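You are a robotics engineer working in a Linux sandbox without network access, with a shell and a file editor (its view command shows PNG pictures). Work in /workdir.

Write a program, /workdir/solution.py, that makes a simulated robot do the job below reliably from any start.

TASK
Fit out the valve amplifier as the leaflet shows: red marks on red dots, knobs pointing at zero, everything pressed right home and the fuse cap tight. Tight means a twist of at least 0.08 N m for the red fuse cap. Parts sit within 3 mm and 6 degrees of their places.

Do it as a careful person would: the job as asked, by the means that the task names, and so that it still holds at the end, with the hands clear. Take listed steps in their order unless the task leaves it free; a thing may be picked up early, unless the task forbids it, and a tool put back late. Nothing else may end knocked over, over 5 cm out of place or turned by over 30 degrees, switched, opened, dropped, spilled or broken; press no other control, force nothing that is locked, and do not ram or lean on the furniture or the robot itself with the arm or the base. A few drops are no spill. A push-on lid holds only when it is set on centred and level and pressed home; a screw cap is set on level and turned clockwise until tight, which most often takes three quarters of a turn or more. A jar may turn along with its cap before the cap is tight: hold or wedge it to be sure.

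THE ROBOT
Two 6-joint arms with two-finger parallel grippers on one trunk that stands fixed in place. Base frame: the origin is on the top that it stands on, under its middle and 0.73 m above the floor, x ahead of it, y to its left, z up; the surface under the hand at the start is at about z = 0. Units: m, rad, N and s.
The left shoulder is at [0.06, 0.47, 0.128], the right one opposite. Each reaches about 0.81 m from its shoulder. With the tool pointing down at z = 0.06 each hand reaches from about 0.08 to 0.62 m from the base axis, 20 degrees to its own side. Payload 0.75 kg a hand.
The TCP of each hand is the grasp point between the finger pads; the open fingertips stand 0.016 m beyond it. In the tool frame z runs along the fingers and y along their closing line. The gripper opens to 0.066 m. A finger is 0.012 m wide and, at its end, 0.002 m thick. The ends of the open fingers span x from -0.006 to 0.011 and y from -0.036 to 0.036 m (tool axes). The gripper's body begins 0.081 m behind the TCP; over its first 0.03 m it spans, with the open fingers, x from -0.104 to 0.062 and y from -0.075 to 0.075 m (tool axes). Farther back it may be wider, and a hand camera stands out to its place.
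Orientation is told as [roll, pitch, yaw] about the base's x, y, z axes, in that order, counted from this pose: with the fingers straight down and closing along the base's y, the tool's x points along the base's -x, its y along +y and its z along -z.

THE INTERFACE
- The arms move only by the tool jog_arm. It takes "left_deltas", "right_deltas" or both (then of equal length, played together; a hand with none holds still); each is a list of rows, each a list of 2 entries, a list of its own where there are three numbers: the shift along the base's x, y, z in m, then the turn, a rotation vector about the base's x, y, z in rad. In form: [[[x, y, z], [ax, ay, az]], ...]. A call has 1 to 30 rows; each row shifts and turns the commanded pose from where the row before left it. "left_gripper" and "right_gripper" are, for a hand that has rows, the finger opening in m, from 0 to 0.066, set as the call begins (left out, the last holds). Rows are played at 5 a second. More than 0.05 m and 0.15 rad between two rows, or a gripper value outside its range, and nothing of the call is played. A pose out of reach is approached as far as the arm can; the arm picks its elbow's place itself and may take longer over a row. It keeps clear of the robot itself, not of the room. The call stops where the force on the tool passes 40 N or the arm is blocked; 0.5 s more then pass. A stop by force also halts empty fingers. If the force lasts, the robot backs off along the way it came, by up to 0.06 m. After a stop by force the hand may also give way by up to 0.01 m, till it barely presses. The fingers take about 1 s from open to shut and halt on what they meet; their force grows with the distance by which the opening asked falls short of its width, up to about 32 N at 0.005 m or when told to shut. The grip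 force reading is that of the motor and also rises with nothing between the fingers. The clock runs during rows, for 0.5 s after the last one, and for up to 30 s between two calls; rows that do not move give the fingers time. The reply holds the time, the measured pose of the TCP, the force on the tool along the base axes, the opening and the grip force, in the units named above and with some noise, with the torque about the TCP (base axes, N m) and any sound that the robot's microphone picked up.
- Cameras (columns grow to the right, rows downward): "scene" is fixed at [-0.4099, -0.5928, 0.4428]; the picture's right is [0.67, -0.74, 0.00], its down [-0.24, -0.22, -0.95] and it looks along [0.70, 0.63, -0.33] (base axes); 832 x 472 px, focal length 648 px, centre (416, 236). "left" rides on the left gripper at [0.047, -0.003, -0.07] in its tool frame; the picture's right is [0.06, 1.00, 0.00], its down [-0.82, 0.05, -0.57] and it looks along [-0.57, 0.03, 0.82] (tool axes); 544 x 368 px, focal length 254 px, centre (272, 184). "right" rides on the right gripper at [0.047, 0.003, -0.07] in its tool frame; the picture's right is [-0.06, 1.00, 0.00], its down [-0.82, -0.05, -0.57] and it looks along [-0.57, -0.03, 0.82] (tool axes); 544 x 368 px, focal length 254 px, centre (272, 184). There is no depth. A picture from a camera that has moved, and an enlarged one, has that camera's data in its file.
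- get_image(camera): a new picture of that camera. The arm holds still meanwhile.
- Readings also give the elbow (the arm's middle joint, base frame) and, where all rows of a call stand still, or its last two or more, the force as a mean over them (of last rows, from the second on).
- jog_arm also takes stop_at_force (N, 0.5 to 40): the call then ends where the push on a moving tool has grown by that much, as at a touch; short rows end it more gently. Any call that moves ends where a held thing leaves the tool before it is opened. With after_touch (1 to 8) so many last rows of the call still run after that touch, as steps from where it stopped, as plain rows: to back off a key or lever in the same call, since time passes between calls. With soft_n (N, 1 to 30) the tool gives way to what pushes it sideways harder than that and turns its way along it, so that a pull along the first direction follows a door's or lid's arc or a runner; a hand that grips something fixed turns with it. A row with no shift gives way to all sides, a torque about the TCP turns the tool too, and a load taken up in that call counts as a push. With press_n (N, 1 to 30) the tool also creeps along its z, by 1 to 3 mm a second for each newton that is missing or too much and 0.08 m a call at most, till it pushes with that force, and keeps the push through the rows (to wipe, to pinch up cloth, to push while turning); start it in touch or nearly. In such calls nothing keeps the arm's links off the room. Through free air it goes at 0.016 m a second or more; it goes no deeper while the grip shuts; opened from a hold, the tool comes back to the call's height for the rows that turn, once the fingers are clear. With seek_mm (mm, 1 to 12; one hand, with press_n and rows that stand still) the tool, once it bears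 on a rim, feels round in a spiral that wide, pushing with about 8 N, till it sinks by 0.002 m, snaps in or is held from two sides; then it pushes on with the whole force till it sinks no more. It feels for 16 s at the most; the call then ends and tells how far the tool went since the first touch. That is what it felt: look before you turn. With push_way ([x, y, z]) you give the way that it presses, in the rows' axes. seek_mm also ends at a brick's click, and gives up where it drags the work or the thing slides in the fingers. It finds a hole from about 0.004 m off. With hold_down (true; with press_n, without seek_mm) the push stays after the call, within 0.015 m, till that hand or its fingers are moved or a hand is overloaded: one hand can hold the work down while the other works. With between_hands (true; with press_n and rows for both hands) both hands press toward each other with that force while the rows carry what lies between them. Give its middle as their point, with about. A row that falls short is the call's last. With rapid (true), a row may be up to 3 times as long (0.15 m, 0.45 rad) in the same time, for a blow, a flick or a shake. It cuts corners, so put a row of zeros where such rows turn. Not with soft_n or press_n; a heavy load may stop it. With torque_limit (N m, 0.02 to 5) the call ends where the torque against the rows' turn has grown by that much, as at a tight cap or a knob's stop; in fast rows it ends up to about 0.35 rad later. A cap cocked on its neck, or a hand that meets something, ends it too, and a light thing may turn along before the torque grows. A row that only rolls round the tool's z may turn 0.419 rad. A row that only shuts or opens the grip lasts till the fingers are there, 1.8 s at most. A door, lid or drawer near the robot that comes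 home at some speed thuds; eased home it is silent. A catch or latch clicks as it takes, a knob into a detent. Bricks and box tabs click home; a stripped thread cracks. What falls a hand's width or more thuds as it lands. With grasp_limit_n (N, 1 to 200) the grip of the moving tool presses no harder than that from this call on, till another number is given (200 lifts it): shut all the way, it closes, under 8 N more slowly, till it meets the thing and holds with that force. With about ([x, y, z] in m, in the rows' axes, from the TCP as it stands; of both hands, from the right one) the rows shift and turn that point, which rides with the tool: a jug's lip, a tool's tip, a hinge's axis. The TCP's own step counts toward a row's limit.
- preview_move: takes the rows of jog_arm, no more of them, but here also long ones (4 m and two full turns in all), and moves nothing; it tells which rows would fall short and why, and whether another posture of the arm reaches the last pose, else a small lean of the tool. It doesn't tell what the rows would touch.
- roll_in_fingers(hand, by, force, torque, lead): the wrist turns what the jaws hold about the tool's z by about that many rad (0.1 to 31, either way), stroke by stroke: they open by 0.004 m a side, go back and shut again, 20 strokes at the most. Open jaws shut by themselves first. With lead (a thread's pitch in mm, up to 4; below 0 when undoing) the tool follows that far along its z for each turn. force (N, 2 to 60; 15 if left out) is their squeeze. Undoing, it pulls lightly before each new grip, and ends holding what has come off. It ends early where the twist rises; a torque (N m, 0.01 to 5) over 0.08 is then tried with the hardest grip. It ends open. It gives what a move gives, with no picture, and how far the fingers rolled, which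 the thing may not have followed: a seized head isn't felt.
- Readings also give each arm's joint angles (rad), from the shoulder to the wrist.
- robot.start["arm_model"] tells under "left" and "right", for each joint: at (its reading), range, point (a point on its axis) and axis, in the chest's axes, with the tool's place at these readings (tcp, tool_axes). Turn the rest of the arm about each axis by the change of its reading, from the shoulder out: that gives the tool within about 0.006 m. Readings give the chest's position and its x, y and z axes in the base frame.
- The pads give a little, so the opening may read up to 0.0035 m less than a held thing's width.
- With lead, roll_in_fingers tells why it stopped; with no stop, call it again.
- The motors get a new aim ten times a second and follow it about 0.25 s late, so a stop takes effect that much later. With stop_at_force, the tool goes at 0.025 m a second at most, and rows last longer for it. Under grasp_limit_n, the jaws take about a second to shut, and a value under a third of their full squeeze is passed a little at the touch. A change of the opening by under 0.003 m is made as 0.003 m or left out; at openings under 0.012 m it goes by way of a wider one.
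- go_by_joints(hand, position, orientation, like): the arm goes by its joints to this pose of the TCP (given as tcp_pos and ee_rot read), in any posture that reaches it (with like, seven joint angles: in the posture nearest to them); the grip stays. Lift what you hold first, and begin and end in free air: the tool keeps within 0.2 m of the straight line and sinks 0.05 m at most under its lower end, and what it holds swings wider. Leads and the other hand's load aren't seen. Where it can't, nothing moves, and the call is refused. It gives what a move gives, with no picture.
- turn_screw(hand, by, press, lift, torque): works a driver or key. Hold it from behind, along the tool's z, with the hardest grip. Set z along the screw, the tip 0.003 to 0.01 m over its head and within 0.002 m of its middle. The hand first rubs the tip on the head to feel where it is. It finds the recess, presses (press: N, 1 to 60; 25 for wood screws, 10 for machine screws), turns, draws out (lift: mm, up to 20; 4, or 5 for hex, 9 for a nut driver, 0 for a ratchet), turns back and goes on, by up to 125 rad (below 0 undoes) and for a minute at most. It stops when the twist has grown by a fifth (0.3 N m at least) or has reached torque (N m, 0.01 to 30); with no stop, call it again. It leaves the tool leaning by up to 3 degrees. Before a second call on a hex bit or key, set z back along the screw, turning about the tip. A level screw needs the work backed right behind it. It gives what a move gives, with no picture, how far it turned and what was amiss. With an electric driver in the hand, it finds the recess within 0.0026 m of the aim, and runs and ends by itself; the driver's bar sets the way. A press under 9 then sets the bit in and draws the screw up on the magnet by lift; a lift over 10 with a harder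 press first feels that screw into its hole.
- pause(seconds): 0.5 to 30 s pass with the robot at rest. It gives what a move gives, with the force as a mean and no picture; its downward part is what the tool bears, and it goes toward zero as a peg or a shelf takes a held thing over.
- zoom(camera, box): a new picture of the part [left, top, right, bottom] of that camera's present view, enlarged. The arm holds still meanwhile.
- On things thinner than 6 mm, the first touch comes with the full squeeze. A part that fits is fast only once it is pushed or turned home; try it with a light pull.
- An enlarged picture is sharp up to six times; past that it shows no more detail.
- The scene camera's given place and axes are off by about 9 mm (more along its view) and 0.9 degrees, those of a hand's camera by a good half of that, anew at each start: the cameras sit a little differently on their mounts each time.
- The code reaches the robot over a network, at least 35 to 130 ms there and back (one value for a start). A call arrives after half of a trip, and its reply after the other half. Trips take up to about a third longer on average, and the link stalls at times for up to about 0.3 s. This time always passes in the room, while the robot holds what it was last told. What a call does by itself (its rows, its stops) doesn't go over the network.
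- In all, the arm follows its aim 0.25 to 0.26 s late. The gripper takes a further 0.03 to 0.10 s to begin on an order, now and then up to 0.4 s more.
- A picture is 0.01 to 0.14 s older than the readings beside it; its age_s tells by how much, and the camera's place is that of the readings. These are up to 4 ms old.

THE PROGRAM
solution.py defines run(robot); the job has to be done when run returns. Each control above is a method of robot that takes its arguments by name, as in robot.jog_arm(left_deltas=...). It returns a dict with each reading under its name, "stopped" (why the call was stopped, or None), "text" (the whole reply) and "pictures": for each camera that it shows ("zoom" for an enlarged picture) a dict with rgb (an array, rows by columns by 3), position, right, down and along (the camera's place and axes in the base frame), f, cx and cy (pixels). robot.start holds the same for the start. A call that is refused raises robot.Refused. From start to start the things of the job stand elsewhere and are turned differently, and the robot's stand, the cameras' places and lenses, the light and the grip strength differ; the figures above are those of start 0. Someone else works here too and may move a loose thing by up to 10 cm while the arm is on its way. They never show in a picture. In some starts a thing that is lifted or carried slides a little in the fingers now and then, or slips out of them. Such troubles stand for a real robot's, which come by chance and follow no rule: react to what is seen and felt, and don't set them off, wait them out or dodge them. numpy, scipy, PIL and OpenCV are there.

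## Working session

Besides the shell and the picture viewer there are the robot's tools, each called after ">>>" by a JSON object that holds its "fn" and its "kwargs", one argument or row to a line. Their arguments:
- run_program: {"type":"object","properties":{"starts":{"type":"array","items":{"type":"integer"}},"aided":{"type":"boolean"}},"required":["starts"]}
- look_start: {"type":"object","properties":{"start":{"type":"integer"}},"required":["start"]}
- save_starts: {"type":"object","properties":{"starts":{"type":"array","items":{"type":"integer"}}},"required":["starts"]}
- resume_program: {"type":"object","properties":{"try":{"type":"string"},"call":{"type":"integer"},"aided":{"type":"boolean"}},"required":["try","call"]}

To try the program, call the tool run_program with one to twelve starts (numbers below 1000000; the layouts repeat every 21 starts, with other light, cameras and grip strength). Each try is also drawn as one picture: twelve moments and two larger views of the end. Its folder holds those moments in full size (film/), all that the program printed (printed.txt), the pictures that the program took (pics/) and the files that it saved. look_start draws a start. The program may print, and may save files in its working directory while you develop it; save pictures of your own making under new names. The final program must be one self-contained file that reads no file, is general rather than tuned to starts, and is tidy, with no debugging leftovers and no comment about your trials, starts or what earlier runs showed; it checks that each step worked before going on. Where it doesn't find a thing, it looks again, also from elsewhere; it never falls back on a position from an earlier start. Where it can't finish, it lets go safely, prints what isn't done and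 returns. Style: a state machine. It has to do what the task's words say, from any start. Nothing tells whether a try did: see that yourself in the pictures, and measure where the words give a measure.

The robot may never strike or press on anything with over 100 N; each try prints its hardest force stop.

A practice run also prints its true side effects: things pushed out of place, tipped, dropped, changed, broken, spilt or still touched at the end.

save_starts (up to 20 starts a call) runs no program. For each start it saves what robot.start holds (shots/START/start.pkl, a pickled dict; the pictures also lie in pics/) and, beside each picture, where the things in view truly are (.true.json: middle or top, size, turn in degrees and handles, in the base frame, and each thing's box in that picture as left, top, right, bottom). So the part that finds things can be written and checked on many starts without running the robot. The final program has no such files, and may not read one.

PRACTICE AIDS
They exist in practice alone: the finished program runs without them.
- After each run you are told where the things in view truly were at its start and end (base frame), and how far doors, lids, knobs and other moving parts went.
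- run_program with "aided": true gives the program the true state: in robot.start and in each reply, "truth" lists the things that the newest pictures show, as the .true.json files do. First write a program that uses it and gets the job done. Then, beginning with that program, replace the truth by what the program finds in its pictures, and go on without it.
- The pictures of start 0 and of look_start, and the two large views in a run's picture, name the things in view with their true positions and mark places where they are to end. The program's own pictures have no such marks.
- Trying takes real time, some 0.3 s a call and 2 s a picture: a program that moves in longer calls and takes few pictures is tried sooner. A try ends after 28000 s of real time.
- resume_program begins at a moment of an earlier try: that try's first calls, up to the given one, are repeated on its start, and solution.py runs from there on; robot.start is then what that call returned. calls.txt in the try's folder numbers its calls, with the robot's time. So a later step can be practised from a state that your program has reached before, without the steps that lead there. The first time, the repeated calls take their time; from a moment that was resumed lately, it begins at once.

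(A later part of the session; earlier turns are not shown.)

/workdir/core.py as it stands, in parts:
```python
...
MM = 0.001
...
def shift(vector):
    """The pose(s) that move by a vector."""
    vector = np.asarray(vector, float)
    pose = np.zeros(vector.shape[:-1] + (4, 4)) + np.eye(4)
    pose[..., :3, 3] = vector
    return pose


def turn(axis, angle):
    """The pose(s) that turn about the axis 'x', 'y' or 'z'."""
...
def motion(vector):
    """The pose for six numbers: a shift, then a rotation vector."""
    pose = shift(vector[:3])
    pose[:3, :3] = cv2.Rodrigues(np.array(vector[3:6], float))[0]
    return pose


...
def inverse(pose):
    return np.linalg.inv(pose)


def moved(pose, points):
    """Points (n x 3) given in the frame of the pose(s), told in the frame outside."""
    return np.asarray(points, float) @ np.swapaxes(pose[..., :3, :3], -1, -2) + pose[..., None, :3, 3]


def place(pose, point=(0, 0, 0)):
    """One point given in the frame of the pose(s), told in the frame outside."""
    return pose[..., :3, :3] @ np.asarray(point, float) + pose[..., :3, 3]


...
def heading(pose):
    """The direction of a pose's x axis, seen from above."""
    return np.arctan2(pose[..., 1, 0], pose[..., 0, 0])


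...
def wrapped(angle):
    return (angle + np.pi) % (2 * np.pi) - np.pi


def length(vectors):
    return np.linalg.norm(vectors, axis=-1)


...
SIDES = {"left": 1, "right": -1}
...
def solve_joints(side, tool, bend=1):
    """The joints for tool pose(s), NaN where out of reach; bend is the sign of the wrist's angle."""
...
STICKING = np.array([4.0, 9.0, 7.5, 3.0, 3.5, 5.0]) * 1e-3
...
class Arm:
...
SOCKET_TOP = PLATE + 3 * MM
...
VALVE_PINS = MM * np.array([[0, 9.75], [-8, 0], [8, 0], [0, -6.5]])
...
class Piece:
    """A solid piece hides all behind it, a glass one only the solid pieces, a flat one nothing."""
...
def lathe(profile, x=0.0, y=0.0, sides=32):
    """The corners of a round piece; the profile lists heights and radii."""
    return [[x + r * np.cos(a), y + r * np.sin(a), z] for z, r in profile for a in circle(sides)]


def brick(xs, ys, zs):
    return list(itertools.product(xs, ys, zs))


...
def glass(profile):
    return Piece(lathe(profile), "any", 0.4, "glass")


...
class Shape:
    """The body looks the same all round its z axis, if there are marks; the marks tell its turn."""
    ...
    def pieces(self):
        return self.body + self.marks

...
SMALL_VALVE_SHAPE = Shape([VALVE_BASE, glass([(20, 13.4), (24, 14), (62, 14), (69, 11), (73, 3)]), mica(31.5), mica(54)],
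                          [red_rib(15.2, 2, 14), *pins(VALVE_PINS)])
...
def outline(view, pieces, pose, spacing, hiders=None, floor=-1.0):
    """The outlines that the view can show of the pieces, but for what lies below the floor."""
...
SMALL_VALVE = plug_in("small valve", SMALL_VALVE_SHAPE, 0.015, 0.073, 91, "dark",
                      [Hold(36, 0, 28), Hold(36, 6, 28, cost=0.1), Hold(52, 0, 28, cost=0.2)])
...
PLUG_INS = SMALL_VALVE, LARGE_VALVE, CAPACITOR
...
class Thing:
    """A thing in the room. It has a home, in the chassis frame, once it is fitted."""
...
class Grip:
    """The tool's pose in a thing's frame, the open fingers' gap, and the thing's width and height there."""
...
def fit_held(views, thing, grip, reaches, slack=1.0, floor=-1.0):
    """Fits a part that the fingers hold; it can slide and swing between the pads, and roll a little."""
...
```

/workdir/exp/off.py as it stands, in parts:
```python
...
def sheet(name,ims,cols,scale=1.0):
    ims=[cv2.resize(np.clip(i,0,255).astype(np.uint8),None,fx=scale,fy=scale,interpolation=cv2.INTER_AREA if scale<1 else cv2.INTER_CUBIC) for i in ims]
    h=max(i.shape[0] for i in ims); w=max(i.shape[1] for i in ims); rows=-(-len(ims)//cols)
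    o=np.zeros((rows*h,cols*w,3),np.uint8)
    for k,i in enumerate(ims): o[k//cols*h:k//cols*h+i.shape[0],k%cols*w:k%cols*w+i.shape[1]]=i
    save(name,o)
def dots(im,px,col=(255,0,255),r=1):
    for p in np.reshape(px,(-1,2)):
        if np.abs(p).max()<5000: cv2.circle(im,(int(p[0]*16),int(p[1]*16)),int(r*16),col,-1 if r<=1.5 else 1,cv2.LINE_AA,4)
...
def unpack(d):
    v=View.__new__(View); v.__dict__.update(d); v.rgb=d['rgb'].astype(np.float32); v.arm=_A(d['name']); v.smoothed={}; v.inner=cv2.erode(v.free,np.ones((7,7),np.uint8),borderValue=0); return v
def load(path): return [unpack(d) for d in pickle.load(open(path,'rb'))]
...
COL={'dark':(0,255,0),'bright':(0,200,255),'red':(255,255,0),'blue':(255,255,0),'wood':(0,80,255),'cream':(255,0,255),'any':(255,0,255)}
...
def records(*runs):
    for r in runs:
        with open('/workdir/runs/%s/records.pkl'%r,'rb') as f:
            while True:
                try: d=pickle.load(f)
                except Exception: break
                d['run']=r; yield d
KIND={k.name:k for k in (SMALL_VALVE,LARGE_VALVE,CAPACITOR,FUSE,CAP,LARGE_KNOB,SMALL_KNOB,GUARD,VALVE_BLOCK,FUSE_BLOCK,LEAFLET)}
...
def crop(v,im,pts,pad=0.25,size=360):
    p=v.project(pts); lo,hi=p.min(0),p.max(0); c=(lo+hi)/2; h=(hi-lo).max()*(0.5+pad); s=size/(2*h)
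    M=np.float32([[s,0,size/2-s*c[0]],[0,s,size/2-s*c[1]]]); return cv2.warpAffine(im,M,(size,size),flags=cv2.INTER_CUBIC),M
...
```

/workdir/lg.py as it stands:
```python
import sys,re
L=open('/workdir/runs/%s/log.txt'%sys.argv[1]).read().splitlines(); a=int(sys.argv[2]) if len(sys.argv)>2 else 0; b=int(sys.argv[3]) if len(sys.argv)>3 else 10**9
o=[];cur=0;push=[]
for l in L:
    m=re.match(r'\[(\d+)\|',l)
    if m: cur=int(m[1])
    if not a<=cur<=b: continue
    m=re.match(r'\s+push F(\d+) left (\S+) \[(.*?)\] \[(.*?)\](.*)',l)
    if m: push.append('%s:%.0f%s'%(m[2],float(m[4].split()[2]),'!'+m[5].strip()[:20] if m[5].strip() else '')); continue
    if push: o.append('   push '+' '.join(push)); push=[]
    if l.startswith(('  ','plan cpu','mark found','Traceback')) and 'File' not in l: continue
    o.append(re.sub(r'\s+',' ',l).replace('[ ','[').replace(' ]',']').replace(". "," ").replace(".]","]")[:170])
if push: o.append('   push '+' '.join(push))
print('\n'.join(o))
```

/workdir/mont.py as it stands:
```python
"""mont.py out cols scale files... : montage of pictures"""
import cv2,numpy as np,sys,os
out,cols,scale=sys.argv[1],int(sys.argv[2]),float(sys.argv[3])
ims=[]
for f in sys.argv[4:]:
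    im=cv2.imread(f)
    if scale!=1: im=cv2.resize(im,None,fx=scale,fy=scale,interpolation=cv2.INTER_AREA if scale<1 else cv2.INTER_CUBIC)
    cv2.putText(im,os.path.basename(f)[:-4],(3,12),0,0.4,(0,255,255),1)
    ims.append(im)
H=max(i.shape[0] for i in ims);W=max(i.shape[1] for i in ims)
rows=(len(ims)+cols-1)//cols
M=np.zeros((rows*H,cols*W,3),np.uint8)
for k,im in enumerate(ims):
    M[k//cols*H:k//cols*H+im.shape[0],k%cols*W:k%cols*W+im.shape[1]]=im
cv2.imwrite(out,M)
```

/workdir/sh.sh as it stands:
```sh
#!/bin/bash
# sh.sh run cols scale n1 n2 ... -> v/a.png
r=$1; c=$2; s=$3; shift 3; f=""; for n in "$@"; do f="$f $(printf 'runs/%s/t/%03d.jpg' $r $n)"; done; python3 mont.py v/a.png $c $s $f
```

```bash
cd /workdir && grep -n "measure\|== CARRY\|held" runs/025_start26/log.txt | sed 's/  */ /g' | cut -c1-170 | sed -n 5,24p; cat > exp/y1.py <<'E'
import sys; sys.path[:0]=['/workdir','/workdir/exp']
from off import *
ims=[]; want=[int(a) for a in sys.argv[2:]]
for d in records(sys.argv[1]):
    if d['tag']!='survey' and d['n'][0] in want:
        k=KIND[d['kind']]
        for p in d['views']:
            v=unpack(p); low=Shape([Piece(lathe([(-17,17),(18,17)]),'dark')]) if k in PLUG_INS else k.shape
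            im,M=crop(v,(255*(v.rgb/255)**0.6).astype(np.uint8),moved(d['pose'],low.corners),0.05,400)
            ims.append(im.copy())
            L=outline(v,k.shape.pieces,d['pose'],1.0*MM)
            for q,o in zip(L.pixels@M[:,:2].T+M[:,2],L.owners): dots(im,q,COL[k.shape.pieces[o].look],1.0)
            ims.append(im)
sheet('a.png',ims,4)
E
```

```text
65:[244|378] measure [50, 51] small valve 0.54 d [-0.1 0.4 -0.2 0.6 -0.1 -0.7] marks [4, 31] ERR [ 0.5 0.3 4.3 0.4 -0. -0.4] TRUE [-0. 0. 20.] yaw 0 tilt 0
96:[287|433] held [59] small valve 0.54 d [-0.1 1. -0.3 0.1 0.4 0.9] (slid 0.54 kept 0.54)
97:[287|433] == CARRY small valve cpu 94
99:[290|436] held [60] small valve 0.36 d [ 0.1 0.1 0.1 0.3 -0. -5.4] (slid 0.37 kept 0.36)
100:[297|443] measure [61, 62] small valve 0.47 d [-0.7 -0.2 -1.4 0.1 -0.5 -2. ] marks [15, 30] ERR [ 0.7 -0.3 27.4 0.3 -0.7 -1.9] TRUE [ 0. 0. 44.] yaw 4 tilt 0
102:[305|455] measure [63, 64] small valve 0.50 d [-0.1 -0.3 -0.3 -0.5 -0.1 -6.2] marks [15, 28] ERR [ 0.6 0.5 4.7 -0.3 -0.2 -6. ] TRUE [ 1. 1. 22.] yaw 6 tilt 0
103:[312|466] measure [65, 66] small valve 0.51 d [ 0.2 0.1 0.2 -0.2 -0. 2.4] marks [14, 27] ERR [-1.3 -0.8 2.5 -0.5 0.1 2.7] TRUE [-1. -1. 19.] yaw 12 tilt 1
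104:[319|476] measure [67, 68] small valve 0.49 d [0.2 0.1 0.4 0.1 0.2 0.1] marks [13, 26] ERR [ 0.2 -0.5 1.8 0.2 0.5 0.2] TRUE [ 1. -1. 18.] yaw 10 tilt 1
112:[329|485] measure [69, 70] small valve 0.52 d [-0.1 -0. -0.2 0. -0.3 2.1] marks [17, 28] ERR [-0.7 -1.1 18.2 -0. -0. 1.6] TRUE [-0. -1. 34.] yaw 9 tilt 0
114:[336|496] measure [71, 72] small valve 0.47 d [-0.2 -0.3 -0.4 -0.4 -0. 1. ] marks [16, 28] ERR [-0.8 0.3 3.8 -0.2 -0.1 1.3] TRUE [ 0. 0. 21.] yaw 8 tilt 1
122:[346|504] measure [73, 74] small valve 0.47 d [0.2 0.2 0.4 0.2 0. 3.7] marks [17, 28] ERR [-1.4 1.3 20.8 0.2 0.3 3.8] TRUE [-1. 1. 38.] yaw 7 tilt 1
124:[352|513] measure [75, 76] small valve 0.50 d [ 0. -0. -0. 0.3 0.2 -6.4] marks [14, 26] ERR [ 1.4 -0.1 3.8 0.4 0.3 -6.4] TRUE [ 2. 0. 21.] yaw 3 tilt 1
125:[357|520] measure [77, 78] small valve 0.48 d [ 0.1 -0.1 -0. -0.5 -0.4 2.8] marks [14, 27] ERR [ 1.5 0.2 5.3 -0.5 -0.4 2.9] TRUE [ 2. 1. 22.] yaw 9 tilt 0
126:[361|524] measure [79, 80] small valve 0.50 d [-0.1 0. -0. 0.1 0.2 -7.5] marks [15, 27] ERR [ 1.9 0.1 4.4 0.5 0.2 -7.9] TRUE [ 2. 0. 21.] yaw 6 tilt 1
127:[368|535] measure [81, 82] small valve 0.52 d [ 0.1 0.1 0. 0.2 -0.1 2.8] marks [11, 26] ERR [ 1.4 0.9 1.9 0.5 -0.2 2.9] TRUE [ 2. 1. 19.] yaw 14 tilt 1
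135:[378|544] measure [83, 84] small valve 0.45 d [0.1 0.3 0.5 0.4 0.3 2.3] marks [18, 28] ERR [ 0.6 1.8 24.9 0.3 0.4 2.9] TRUE [ 1. 2. 41.] yaw 12 tilt 1
137:[385|554] measure [85, 86] small valve 0.50 d [ 0. -0.2 -0.4 -0.3 -0.1 1.4] marks [14, 28] ERR [-2.2 -1.2 1.7 -0.6 -0.1 1.3] TRUE [-2. -1. 18.] yaw 9 tilt 1
138:[392|565] measure [87, 88] small valve 0.45 d [-0.1 0. -0.1 0.1 0.1 0.7] marks [15, 28] ERR [-2.1 -1.3 3.4 -0. 0.4 0.8] TRUE [-1. -1. 20.] yaw 8 tilt 1
139:[397|570] measure [89, 90] small valve 0.47 d [-0.1 -0.2 -0.1 -0.4 -0.1 1.8] marks [15, 28] ERR [-1.6 0.1 4.2 -0.4 -0.3 1.9] TRUE [-2. 0. 21.] yaw 7 tilt 0
144:[404|576] measure [91, 92] small valve 0.47 d [0.1 0.3 0.3 0.6 0. 0.3] marks [15, 28] ERR [-4.5 3.4 19.6 0.6 1. 1. ] TRUE [-4. 4. 36.] yaw 6 tilt 1
```

```bash
cd /workdir && python3 exp/y1.py 025_start26 63 67 79
```

```text
(no output)
```

View /workdir/v/a.png

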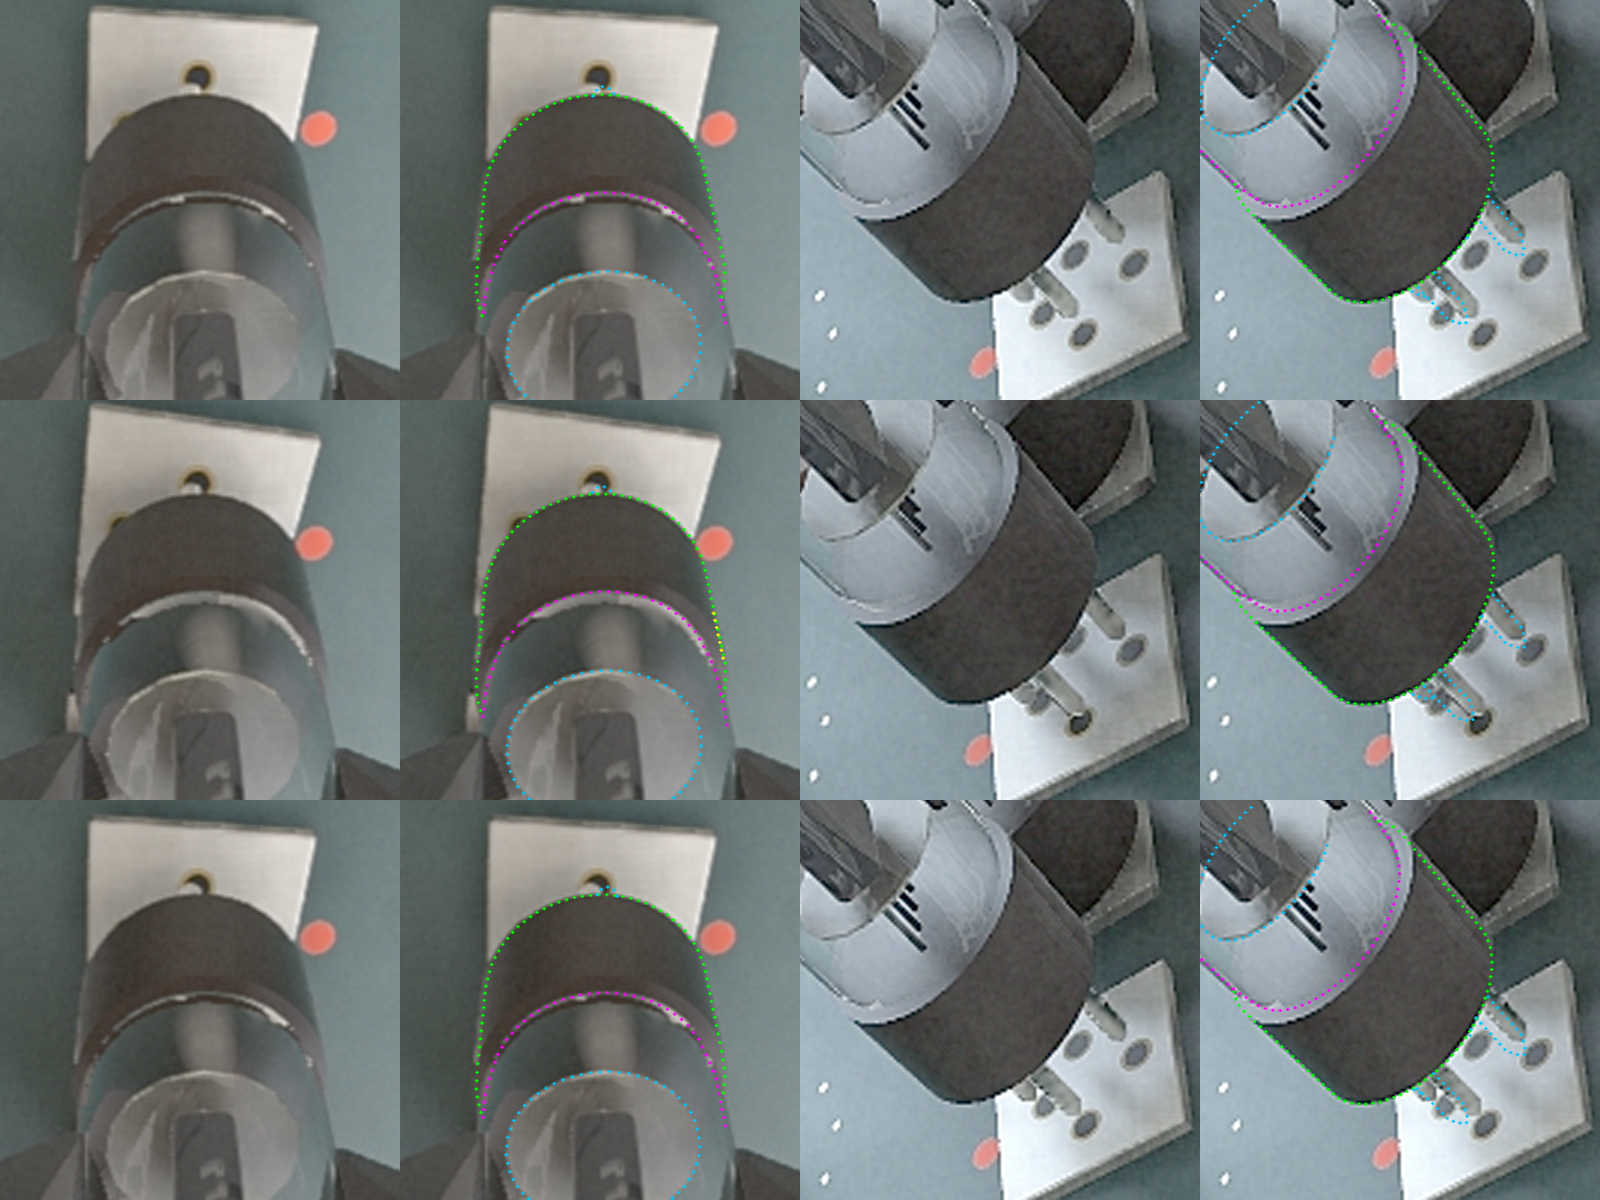

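```bash
cd /workdir && cat > exp/y3.py <<'E'
import sys; sys.path[:0]=['/workdir','/workdir/exp']
from off import *
import core, copy
R=[d for d in records('025_start23','025_start25','025_start26','026_start25','016_start21','016_start24') if d['tag']=='measure' and d['kind']=='small valve' and d.get('grip')]
print(len(R))
R=R[::2]
for d in R:
    d['v']=[unpack(p) for p in d['views']]
    c=d['truth']['amplifier chassis'][0]; mid=place(d['pose'],SMALL_VALVE_SHAPE.middle)
    t=min(d['truth']['small valve'],key=lambda t:length(t['centre']-mid)); d['yaw']=wrapped(np.radians(t['yaw']-c['yaw']))
def make(p,look='any'):
    pn=[Piece(lathe([(-p['pd'],p['pt']),(p['tl']-p['pd'],p['pr']),(0,p['pr'])],*pl/MM,sides=12),look,p['pw']) for pl in VALVE_PINS]
    base=Piece(lathe([(0,p['rb']-p['ch']),(p['ch'],p['rb']),(p['hb'],p['rb2'])]),'dark',1.5)
    rib=Piece(brick((-p['rw'],p['rw']),(-p['rb']-p['rt'],-p['rb']+0.2),(p['r0'],p['r1'])),'red',3.0)
    return Shape([base,glass([(p['hb'],p['g0']),(24,p['g1']),(62,p['g1']),(69,11),(73,3)]),Piece(lathe([(p['m1']-.35,p['mr']),(p['m1']+.35,p['mr'])]),'bright',0.7,'flat'),Piece(lathe([(p['m2']-.35,p['mr']),(p['m2']+.35,p['mr'])]),'bright',0.7,'flat')],[rib,*pn])
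P0=dict(pd=16,pt=0.5,tl=2.5,pr=1.55,pw=0.7,rb=15.2,rb2=15.2,ch=0.8,hb=20,rw=2,rt=0.6,r0=2,r1=14,g0=13.4,g1=14,m1=31.5,m2=54,mr=11)
def ev(p,look='any',show=False,start='pose'):
    kind=copy.copy(SMALL_VALVE); kind.shape=make(p,look); S=[]; E={}
    for d in R:
        g=Grip(**d['grip']); pose=d[start]; g.pose=inverse(pose)@d['v'][0].tool
        f=fit_held(d['v'],Thing(kind,pose),g,(2*MM,1.5*MM,MM),floor=SOCKET_TOP-MM)
        S.append(f.score); E.setdefault(d['run'],[]).append(np.degrees(wrapped(heading(inverse(d['chassis'])@f.pose)-d['yaw'])))
    if show:
        for r in E: print(r,np.round(E[r],0).astype(int))
    return np.mean(S)
if __name__=='__main__':
    t=time.time(); print(ev(P0,'bright',True),time.time()-t); print(ev(P0,'any',True))
    p=dict(P0); best=ev(p)
    for rnd in range(2):
        for k,s in dict(hb=.7,rb=.2,rb2=.2,ch=.3,pd=.5,pr=.12,tl=.6,pt=.25,rw=.3,rt=.25,r0=.7,r1=.7,g0=.4,g1=.25,m1=.7,m2=.7,mr=.3).items():
            for sg in (1,-1):
                n=0
                while True:
                    q=dict(p); q[k]+=sg*s/(1+rnd); v=ev(q) if q[k]>0 else 0
                    if v<=best+2e-4: break
                    p,best=q,v; n+=1
                if n: break
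        print(round(best,3),{k:round(v,2) for k,v in p.items()},flush=True)
    ev(p,show=True)
E
timeout 570 python3 exp/y3.py 2>&1 | cut -c1-260
```

```text
Traceback (most recent call last):
  File "/workdir/exp/y3.py", line 4, in <module>
    R=[d for d in records('025_start23','025_start25','025_start26','026_start25','016_start21','016_start24') if d['tag']=='measure' and d['kind']=='small valve' and d.get('grip')]
                  ~~~~~~~^^^^^^^^^^^^^^^^^^^^^^^^^^^^^^^^^^^^^^^^^^^^^^^^^^^^^^^^^^^^^^^^^^^^^^^^^^^^^^^^^^^^^
  File "/workdir/exp/off.py", line 49, in records
    with open('/workdir/runs/%s/records.pkl'%r,'rb') as f:
         ~~~~^^^^^^^^^^^^^^^^^^^^^^^^^^^^^^^^^^^^^^^
FileNotFoundError: [Errno 2] No such file or directory: '/workdir/runs/016_start21/records.pkl'
```

```bash
cd /workdir && sed -i "s/,'016_start21','016_start24'//" exp/y3.py && export OMP_NUM_THREADS=1 && timeout 570 python3 exp/y3.py 2>&1 | cut -c1-260
```

```text
126
025_start23 [1 4]
025_start25 [ 0  0 -1  0 -4 -2 -1  0  0 -2 -2 -3 -1 -2 -2 -2  2  2 -2  1]
025_start26 [ -2  -6  -9  -7  -8 -11 -18  -7  -5  -4  -7  -6 -11  -3  -2  -9  -5  -2 -19  -6  -8  -4  -5  -8   0]
026_start25 [-3 -3 -3 -3  0 -1 -2 -2 -2 -3 -2 -2 -1 -3 -2 -2]
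0.5229227364932741 1.3918354511260986
025_start23 [1 2]
025_start25 [ 0  0  0  0  0 -2  0  0  0 -1  0 -1  0 -2 -1  0  2  1 -2  1]
025_start26 [-4 -1 -5  0  2  3 -7 -1 -7  0 -5  0  2  2  1 -6 -1  1  3  2  2 -1  1  1  0]
026_start25 [ 0 -1 -1 -1  0 -1 -1 -2 -1 -1  0 -2  0 -2 -1  0]
0.5604179991218562
0.58 {'pd': 16, 'pt': 0.5, 'tl': 1.3, 'pr': 1.55, 'pw': 0.7, 'rb': 15.2, 'rb2': 15.4, 'ch': 0.8, 'hb': 20, 'rw': 1.7, 'rt': 0.6, 'r0': 2, 'r1': 13.3, 'g0': 13.8, 'g1': 14.5, 'm1': 30.8, 'm2': 54, 'mr': 11}
0.588 {'pd': 16.25, 'pt': 0.62, 'tl': 1.0, 'pr': 1.55, 'pw': 0.7, 'rb': 15.3, 'rb2': 15.3, 'ch': 0.5, 'hb': 20, 'rw': 1.7, 'rt': 0.6, 'r0': 1.65, 'r1': 13.3, 'g0': 14.0, 'g1': 14.62, 'm1': 30.8, 'm2': 54, 'mr': 11}
025_start23 [3 2]
025_start25 [ 0  1  1  0  0  0  0  1  1 -1  0 -1  0 -1 -1 -1  3  2  0  2]
025_start26 [  1   0  -6  -1  -1   2  -7  -1  -8   1  -6   0   1   1   0 -13   1   0   3   1   0   1   1   1   0]
026_start25 [1 0 0 1 1 0 0 0 0 1 1 0 1 0 1 0]
```

```bash
cd /workdir && cat > exp/j2.py <<'E'
import sys; sys.path[:0]=['/workdir','/workdir/exp']
from off import *
np.set_printoptions(precision=1,suppress=True,linewidth=200)
class A: pass
def data(run,name):
    side=SIDES[name]; a=A(); a.side=side
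    calls=pickle.load(open('/workdir/runs/%s/calls.pkl'%run,'rb'))
    def pose(r):
        p=shift(r[name+'_tcp_pos']); p[:3,:3]=Rotation.from_euler('xyz',r[name+'_ee_rot']).as_matrix(); return p@turn('y',np.pi)
    cmd=None; out=[]; seg=0
    for i,(n,k,r) in enumerate(calls,1):
        if name+'_tcp_pos' not in r: continue
        p=pose(r); q=solve_joints(side,p)
        if cmd is None: cmd=p.copy(); lastq=q; continue
        if n=='jog_arm' and name+'_deltas' in k:
            cs=[solve_joints(side,cmd)]
            for s,t in k[name+'_deltas']:
                cmd[:3,3]+=s; cmd[:3,:3]=Rotation.from_rotvec(t).as_matrix()@cmd[:3,:3]; cs.append(solve_joints(side,cmd))
            if r['stopped'] or 'out of reach' in r['text']: break
            if len(cs)>3 and len(cs)<31:
                d=cs[-1]-cs[-3]; sg=np.where((np.abs(d)>0.004)&(np.abs(q-lastq)>0.012)&(np.sign(d)==np.sign(q-lastq))&(np.abs(cs[-1]-cs[-2])<0.03),np.sign(d),0)
                out.append((cs[-1]-q,sg,-Arm.sag(a,q),q,cs[-1]-cs[-2]))
        lastq=q
    return [np.array(x) for x in zip(*out)]
for run in ['025_start22','025_start23','025_start25','025_start26']:
  for name in SIDES:
    lag,sg,sag,q,v=data(run,name); o=[]
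    for j in range(6):
        m=sg[:,j]!=0
        if m.sum()<12: continue
        X=np.c_[np.ones(m.sum()),sag[m,j],sg[m,j]]; y=lag[m,j]; w=np.ones(len(y))
        for _ in range(5):
            c=np.linalg.lstsq(X*w[:,None],y*w,rcond=1e-6)[0]; e=y-X@c; w=1/np.sqrt(1+(e/0.005)**2)
        o.append('j%d n%d sag%.2f st%.1f sd%.1f'%(j,m.sum(),c[1],c[2]*1e3,1.48*np.median(np.abs(e))*1e3))
    print(run,name,' | '.join(o))
E
python3 exp/j2.py
```

```text
025_start22 left j0 n30 sag0.00 st5.1 sd7.0 | j1 n34 sag0.60 st12.1 sd14.1 | j2 n34 sag-24.72 st14.3 sd11.0 | j3 n35 sag6.48 st2.6 sd10.5 | j4 n32 sag5.60 st15.6 sd23.3
025_start22 right j0 n29 sag0.00 st3.8 sd4.8 | j1 n34 sag2.40 st10.2 sd8.5 | j2 n33 sag-6.40 st3.9 sd11.9 | j3 n31 sag5.01 st1.0 sd6.6 | j4 n32 sag3.56 st7.5 sd12.5
025_start23 left j0 n35 sag0.00 st3.3 sd6.7 | j1 n43 sag1.23 st5.2 sd12.6 | j2 n40 sag-3.49 st4.5 sd19.2 | j3 n46 sag3.27 st3.6 sd10.4 | j4 n42 sag7.20 st0.5 sd27.4 | j5 n22 sag0.00 st8.9 sd19.5
025_start23 right j0 n52 sag0.00 st3.7 sd5.8 | j1 n56 sag1.53 st8.2 sd7.5 | j2 n60 sag1.72 st6.5 sd6.8 | j3 n68 sag3.35 st1.7 sd4.2 | j4 n66 sag3.36 st3.7 sd8.3 | j5 n22 sag0.00 st3.8 sd6.3
025_start25 left j0 n50 sag0.00 st-3.0 sd15.1 | j1 n69 sag1.15 st5.3 sd27.7 | j2 n96 sag-4.10 st2.2 sd36.1 | j3 n62 sag2.06 st1.9 sd27.7 | j4 n96 sag4.98 st-1.7 sd36.3 | j5 n60 sag0.00 st4.0 sd13.6
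025_start25 right j0 n23 sag0.00 st3.1 sd5.9 | j1 n19 sag2.00 st17.2 sd9.4 | j2 n25 sag-2.17 st17.8 sd13.3 | j3 n21 sag5.10 st3.4 sd5.8 | j4 n23 sag5.87 st8.0 sd12.1
025_start26 left j0 n76 sag0.00 st7.5 sd12.3 | j1 n85 sag1.33 st10.8 sd12.0 | j2 n126 sag-7.12 st5.4 sd13.2 | j3 n89 sag6.09 st0.7 sd18.8 | j4 n125 sag-6.95 st2.4 sd12.4 | j5 n78 sag0.00 st6.5 sd5.5
025_start26 right j0 n53 sag0.00 st1.1 sd6.8 | j1 n50 sag1.32 st8.4 sd7.9 | j2 n52 sag-23.32 st13.7 sd7.3 | j3 n61 sag4.58 st2.3 sd5.6 | j4 n60 sag4.92 st12.1 sd7.3
```

```bash
cd /workdir && cat > exp/j2.py <<'E'
import sys; sys.path[:0]=['/workdir','/workdir/exp']
from off import *
np.set_printoptions(precision=1,suppress=True,linewidth=200)
class A: pass
def data(run,name):
    side=SIDES[name]; a=A(); a.side=side
    calls=pickle.load(open('/workdir/runs/%s/calls.pkl'%run,'rb'))
    def pose(r):
        p=shift(r[name+'_tcp_pos']); p[:3,:3]=Rotation.from_euler('xyz',r[name+'_ee_rot']).as_matrix(); return p@turn('y',np.pi)
    cmd=None; out=[]; seg=0
    for i,(n,k,r) in enumerate(calls,1):
        if name+'_tcp_pos' not in r: continue
        p=pose(r); q=solve_joints(side,p)
        if cmd is None: cmd=p.copy(); lastq=q; continue
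        if n=='jog_arm' and name+'_deltas' in k:
            cs=[solve_joints(side,cmd)]
            for s,t in k[name+'_deltas']:
                cmd[:3,3]+=s; cmd[:3,:3]=Rotation.from_rotvec(t).as_matrix()@cmd[:3,:3]; cs.append(solve_joints(side,cmd))
            if r['stopped'] or 'out of reach' in r['text']: break
            if len(cs)>3 and len(cs)<31:
                d=cs[-1]-cs[-3]; sg=np.where((np.abs(d)>0.004)&(np.abs(q-lastq)>0.012)&(np.sign(d)==np.sign(q-lastq)),np.sign(d),0)
                out.append((cmd.copy(),sg,-Arm.sag(a,q),q,cs[-1]-cs[-2],i))
        lastq=q
    return [np.array(x) for x in zip(*out)]
for run in ['025_start22','025_start23','025_start25','025_start26']:
  for name in SIDES:
    cmd,sg,sag,q,v,idx=data(run,name); side=SIDES[name]
    def lag(x): return solve_joints(side,shift(x[:3])@cmd@motion([0,0,0,*x[3:6]]))-q
    def res(x): return np.nan_to_num(np.where(sg!=0,lag(x)-sg*x[6:12]-sag*x[12:18]-v*x[18],0)).ravel()
    x=least_squares(lambda x:np.r_[res(x),(x[12:18]-1)*0.002],np.r_[np.zeros(6),STICKING,np.ones(6),0],loss='soft_l1',f_scale=0.004).x
    e=res(x).reshape(-1,6)
    print(run,name,len(q),'off',x[:6]*1e3,'st',x[6:12]*1e3,'sag',x[13:17].round(1),'v%.2f'%x[18],'sd',np.array([1.48e3*np.median(np.abs(e[sg[:,j]!=0,j])) for j in range(6)]))
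    if run[-2:]=='25' and name=='left': print(np.c_[idx,lag(x)*1e3][::8].round(0).astype(int).tolist())
E
python3 exp/j2.py | sed 's/  */ /g'
```

```text
025_start22 left 64 off [ -0.7 1. 5.2 3.7 -18.2 -0.8] st [3.1 9.7 8.8 2.7 4.5 7.1] sag [1. 0.9 0.7 0.4] v0.00 sd [2.1 3.3 4.2 4. 3.1 2.9]
025_start22 right 44 off [ -1.9 0.9 3. -0.5 -16. -5.7] st [2.5 8.3 7.2 0.5 2.6 4.2] sag [0.9 1. 1.1 0.3] v0.07 sd [2.5 4.1 4.2 2.7 3.8 5. ]
025_start23 left 73 off [ 1.7 0.1 6.5 13.9 -19.3 -1.5] st [4.1 8.8 9.3 2.9 2.3 7.1] sag [0.9 1.1 1.1 1.1] v0.00 sd [3.7 3.9 3.9 3.3 3.5 3.8]
025_start23 right 87 off [-2.5 -0.1 2.8 -0.8 -9.2 -9.1] st [3.4 8.6 8.7 1.7 1.9 3.7] sag [0.9 0.9 1. 1.1] v0.04 sd [3.1 3.5 4.9 3.5 4.6 4.4]
025_start25 left 221 off [ 4.6 2. 9.3 23.7 -32.7 5.3] st [ 3.9 11. 5.9 1.4 -0.7 3.3] sag [ 1.3 0.2 -0.1 -0.9] v0.08 sd [ 7.4 9.7 16.5 6.5 16.9 7.4]
[[4, 13, 10, -47, -18, 23, 29], [33, 3, -4, -39, 3, 26, 10], [93, 18, 0, -39, -16, 23, 16], [126, 27, -26, -18, -17, -14, 44], [166, 15, -9, -11, -4, 5, -5], [180, -8, -10, 18, -4, -14, 12], [202, -9, -7, 17, -7, -20, 4], [232, 1, -16, 21, 3, -16, 5], [249, 3, -13, 10, -6, -4, -6], [268, 4, -44, 16, 1, -13, -1], [286, 1, -38, 2, -1, -6, 3], [313, 0, -18, 3, 2, 0, -5], [336, 4, -11, 8, 3, -5, -10], [356, 1, -16, 5, 3, 2, -8], [375, 5, -10, -3, -1, 5, -6], [395, 4, -16, 2, -3, 0, 1], [414, 5, -9, -4, 2, 7, -6], [432, -1, -33, -19, -4, 10, -1], [449, -2, -5, -34, 1, 23, 0], [478, -7, -27, 9, -2, -14, -22], [495, -7, -1, -33, 3, 13, -1], [512, -4, -36, -14, 4, 14, 5], [524, 5, -14, -6, -5, 8, -5], [544, 3, -14, -22, -1, 18, 0], [569, 0, -9, -25, -2, 19, 3], [597, 8, -14, 6, -1, -3, -4], [627, -1, -44, 19, 16, -16, -18], [676, -9, -22, 6, 4, -17, -11]]
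025_start25 right 33 off [ -3.4 -1.6 1.5 -0.1 -17. 1.3] st [ 4.7 10. 9.3 2.7 1. 4.3] sag [1. 0.7 1.1 1. ] v0.04 sd [3.7 5.3 5.2 2.9 3.7 4.6]
025_start26 left 333 off [ -0.6 3.5 6.9 7.9 -22.5 -5.2] st [7.5 8.4 6.2 3.6 2.2 5.6] sag [1. 0.9 1.1 0. ] v0.03 sd [10.6 7.5 8.7 4. 4.8 4.3]
025_start26 right 84 off [ -0.9 -3.2 1.9 -0.1 -16.1 2. ] st [4.6 8.4 7.8 2.7 2.4 4.8] sag [1. 1. 0.8 0.7] v0.04 sd [3.2 3.7 5.3 3.1 4. 4.3]
```

```bash
cd /workdir && cat exp/ed.py && python3 lg.py 025_start23 200 410 | cut -c1-190
```

```text
def sub(f,a,b,cnt=1):
    f='/workdir/'+(f if '/' in f else 'src/'+f); s=open(f).read(); assert a in s,(f,a); open(f,'w').write(s.replace(a,b,cnt))
def between(f,a,b,new):
    f='/workdir/'+(f if '/' in f else 'src/'+f); s=open(f).read(); i=s.index(a); j=s.index(b,i) if b else len(s); open(f,'w').write(s[:i]+new+s[j:])
[212|327] survey 27 40 leaflet 3; guard 3; valve block 6; fuse block 4; capacitor 1; fuse cap 5; large knob 5; small knob 3; small valve 4; small valve 2; large valve 4; 
[212|327] == CHOOSE small valve cpu 76
[212|327] == LOCATE small valve cpu 76
[217|345] locate [41] small valve 0.56 d [0 -0.2 -1 2.3 -1.4 0.1] 
[217|345] mark [42] small valve 0.60 d [-0.3 -0.1 -0.1 0.9 -0.1 111.8] mark 0.71 30
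[217|345] == TAKE small valve cpu 76
[217|345] grip left cost 3.16 h36 w28 tilt 45 eye [89 -34 53]
[220|349] last look [43] small valve 0.57 d [1.2 0.5 0.9 -0.1 0.3 -0] 
[224|356] closed 28.1 F 32.9 miss [-0.1 -1.1 0.7 0.1 0.2 0.5]
[226|359] held [44] small valve 0.55 d [0.2 1.4 -0.3 0.6 0 1.5] (slid 0.55 kept 0.55)
[226|359] == CARRY small valve cpu 77
[226|359] place cost=2.267 index=5
[226|359] == SET_DOWN small valve cpu 77
[230|369] held [45] small valve 0.06 d [0.2 0.2 -0.4 -0.2 0.1 9.9] (slid 0.10 kept 0.06)
[231|369] block [46] valve block 0.41 d [0.6 4 -0.4 0.1 -0.1 -0.5] 
[236|380] above rest [0.2 1.8 19.6 0.3 -0 -0]
   push 22.8:2 20.9:3 20.0:3 18.8:5 17.5:6 16.5:6 14.7:6 13.9:7
[245|390] SETBACK SET_DOWN Setback the small valve met something 9 mm above its resting place | set_down:2456 set_down:2042
[245|390] == RECOVER small valve cpu 77
[246|392] == FIND_CHASSIS small valve cpu 77
[252|403] chassis right 43 [343.8 2.3 -0 -0.1 0.2 -92.3] ([0.345, 0.003, 0.048], -91.0)
[252|403] == CHOOSE small valve cpu 78
[252|403] == CARRY small valve cpu 78
[252|403] place cost=2.267 index=5
[252|403] == SET_DOWN small valve cpu 78
[257|414] held [47] small valve 0.22 d [-6.4 3.1 0.8 2.5 5.6 2.1] (slid 0.22 kept 0.09)
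[258|414] block [48] valve block 0.52 d [-0.1 -0.4 0.1 0.2 -0.2 -0.1] 
[259|416] above rest [-0.2 -0.2 20.8 0 -0.2 0.2]
   push 22.8:2 19.7:2 16.8:2 13.9:3 12.4:6 11.4:5 9.6:4 8.0:4 6.3:5 5.1:4 4.0:7 4.0:8
[274|434] == LOCATE small valve cpu 78
[277|437] locate [49] small valve 0.24 d [14 -20.9 -4.7 58.6 -86.7 -83.9] 
[277|437] SETBACK LOCATE Missing the small valve is not where it was | locate:2436 locate:1937
[277|437] == RECOVER small valve cpu 79
[277|437] == FIND_CHASSIS small valve cpu 79
[281|442] chassis left 40 [344.5 -0.6 -0.2 0 -0 -91.6] ([0.345, 0.003, 0.048], -91.0)
[281|442] == SURVEY small valve cpu 79
[316|476] survey 50 60 leaflet 732; leaflet 4; guard 4; valve block 6; fuse block 3; capacitor 2; fuse cap 5; large knob 6; small knob 4; small valve 4; small valve 111; 
[316|476] == CHOOSE small valve cpu 88
[316|476] == LOCATE small valve cpu 88
[321|490] locate [61] small valve 0.63 d [0.5 2.2 0.2 0.6 1 -0] 
[321|490] mark [62] small valve 0.55 d [0.2 0.6 -0.1 -0.1 -0.4 103.7] mark 0.67 28
[321|490] == TAKE small valve cpu 89
[321|490] grip left cost 4.02 h36 w28 tilt 45 eye [97 -22 57]
[324|494] last look [63] small valve 0.58 d [-0.1 -0.2 0.5 0.2 0.4 -0] 
[328|502] closed 27.3 F 33.2 miss [0.6 -0.8 0.5 -0 -0.2 0.2]
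[330|504] held [64] small valve 0.62 d [-0.2 1.2 -0.6 -0.1 -0 2.6] (slid 0.63 kept 0.62)
[330|504] == CARRY small valve cpu 89
[330|504] place cost=2.367 index=5
[330|504] == SET_DOWN small valve cpu 89
[333|509] held [65] small valve 0.45 d [0.5 -0 0.5 0.2 -0.4 -5.6] (slid 0.47 kept 0.45)
[334|509] block [66] valve block 0.32 d [0.8 4.8 -0.5 0.1 -0.1 2.8] 
[336|514] !! stopped in row 5 (left hand): the force on the tool passed its limit at 45 N (the readings are from after the stop); the commanded pose is now the measured o
[338|518] !! stopped in row 6 (left hand): the force on the tool passed its limit at 40 N (the readings are from after the stop); the commanded pose is now the measured o
[339|520] above rest [-11.8 -6.1 41.2 -1.9 2.3 -0.1]
   push 46.5:25 46.3:26 45.9:30
[343|524] SETBACK SET_DOWN Setback the small valve met something 41 mm above its resting place | set_down:2456 set_down:2042
[343|524] == RECOVER small valve cpu 90
[343|524] == FIND_CHASSIS small valve cpu 90
[349|535] chassis right 42 [345.1 1.4 0.2 -0 -0 -92.3] ([0.345, 0.003, 0.048], -91.0)
[349|535] == CHOOSE small valve cpu 90
[349|535] == CARRY small valve cpu 90
[349|535] place cost=2.367 index=5
[349|535] == SET_DOWN small valve cpu 90
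[354|548] held [67] small valve 0.41 d [7.3 -1.8 3.8 -4.2 -15.7 0.7] (slid 0.41 kept 0.22)
[355|548] block [68] valve block 0.30 d [1.9 2.2 -0.4 0.1 -0.1 -3.8] 
[358|557] above rest [-0.3 0.6 20.5 0.1 0.2 0.2]
   push 22.2:2 19.4:2 16.8:2 13.7:2 10.3:2 6.9:2 5.8:6 5.7:7
[369|570] == LOCATE small valve cpu 91
[372|573] locate [69] small valve 0.58 d [0.4 -1.4 1.9 -0.3 -0.1 -71.2] 
[372|573] mark [70] small valve 0.51 d [-0.3 -0 -0.1 0.1 0 68.7] mark 0.31 23
[375|577] mark [71] small valve 0.39 d [-0.5 -0.6 -1.1 0 -0.4 69.7] mark 0.22 33
[378|583] mark [72] small valve 0.49 d [-0.7 -1.3 -2.2 0.2 -0.7 72.7] mark 0.37 59
[381|588] mark [73] small valve 0.50 d [-0.7 -1.2 -2 0.5 -0.5 72.4] mark 0.38 59
[384|594] SETBACK LOCATE Setback the mark of the small valve does not show | locate:2438
[384|594] == RECOVER small valve cpu 92
[384|594] == FIND_CHASSIS small valve cpu 92
[388|597] chassis left 43 [344.4 0.8 -1.1 0.2 0.3 -91.8] ([0.345, 0.003, 0.048], -91.0)
[388|597] == CHOOSE small valve cpu 92
[388|597] == LOCATE small valve cpu 92
[391|600] locate [74] small valve 0.59 d [0.3 -0.4 -0.2 0.1 0 -0] 
[391|600] mark [75] small valve 0.54 d [-0.2 0.2 0.1 0.2 0.2 66.6] mark 0.40 21
[394|604] mark [76] small valve 0.39 d [-0.9 -1.1 -1.8 0.4 -0.4 65.3] mark 0.28 33
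[397|609] mark [77] small valve 0.43 d [-1 -1.1 -1.8 -0.1 -0.5 73] mark 0.32 51
[400|613] mark [78] small valve 0.41 d [-1 -1.1 -1.9 -0.3 -0.6 73] mark 0.31 51
[403|616] SETBACK LOCATE Setback the mark of the small valve does not show | locate:2438
[403|616] == RECOVER small valve cpu 93
[403|616] == FIND_CHASSIS small valve cpu 93
[407|621] chassis left 43 [344.1 -1.5 -0.5 -0.1 -0.1 -91.7] ([0.345, 0.003, 0.048], -91.0)
[407|621] == CHOOSE small valve cpu 93
[407|621] == LOCATE small valve cpu 93
[407|621] SETBACK LOCATE Missing the small valve is not where it was | locate:2433
[407|621] == RECOVER small valve cpu 93
[407|621] == FIND_CHASSIS small valve cpu 93
```

```bash
cd /workdir && ./sh.sh 025_start23 4 0.85 44 45 46 47 48 49 65 66 67 70 71 72
```

```text
(no output)
```

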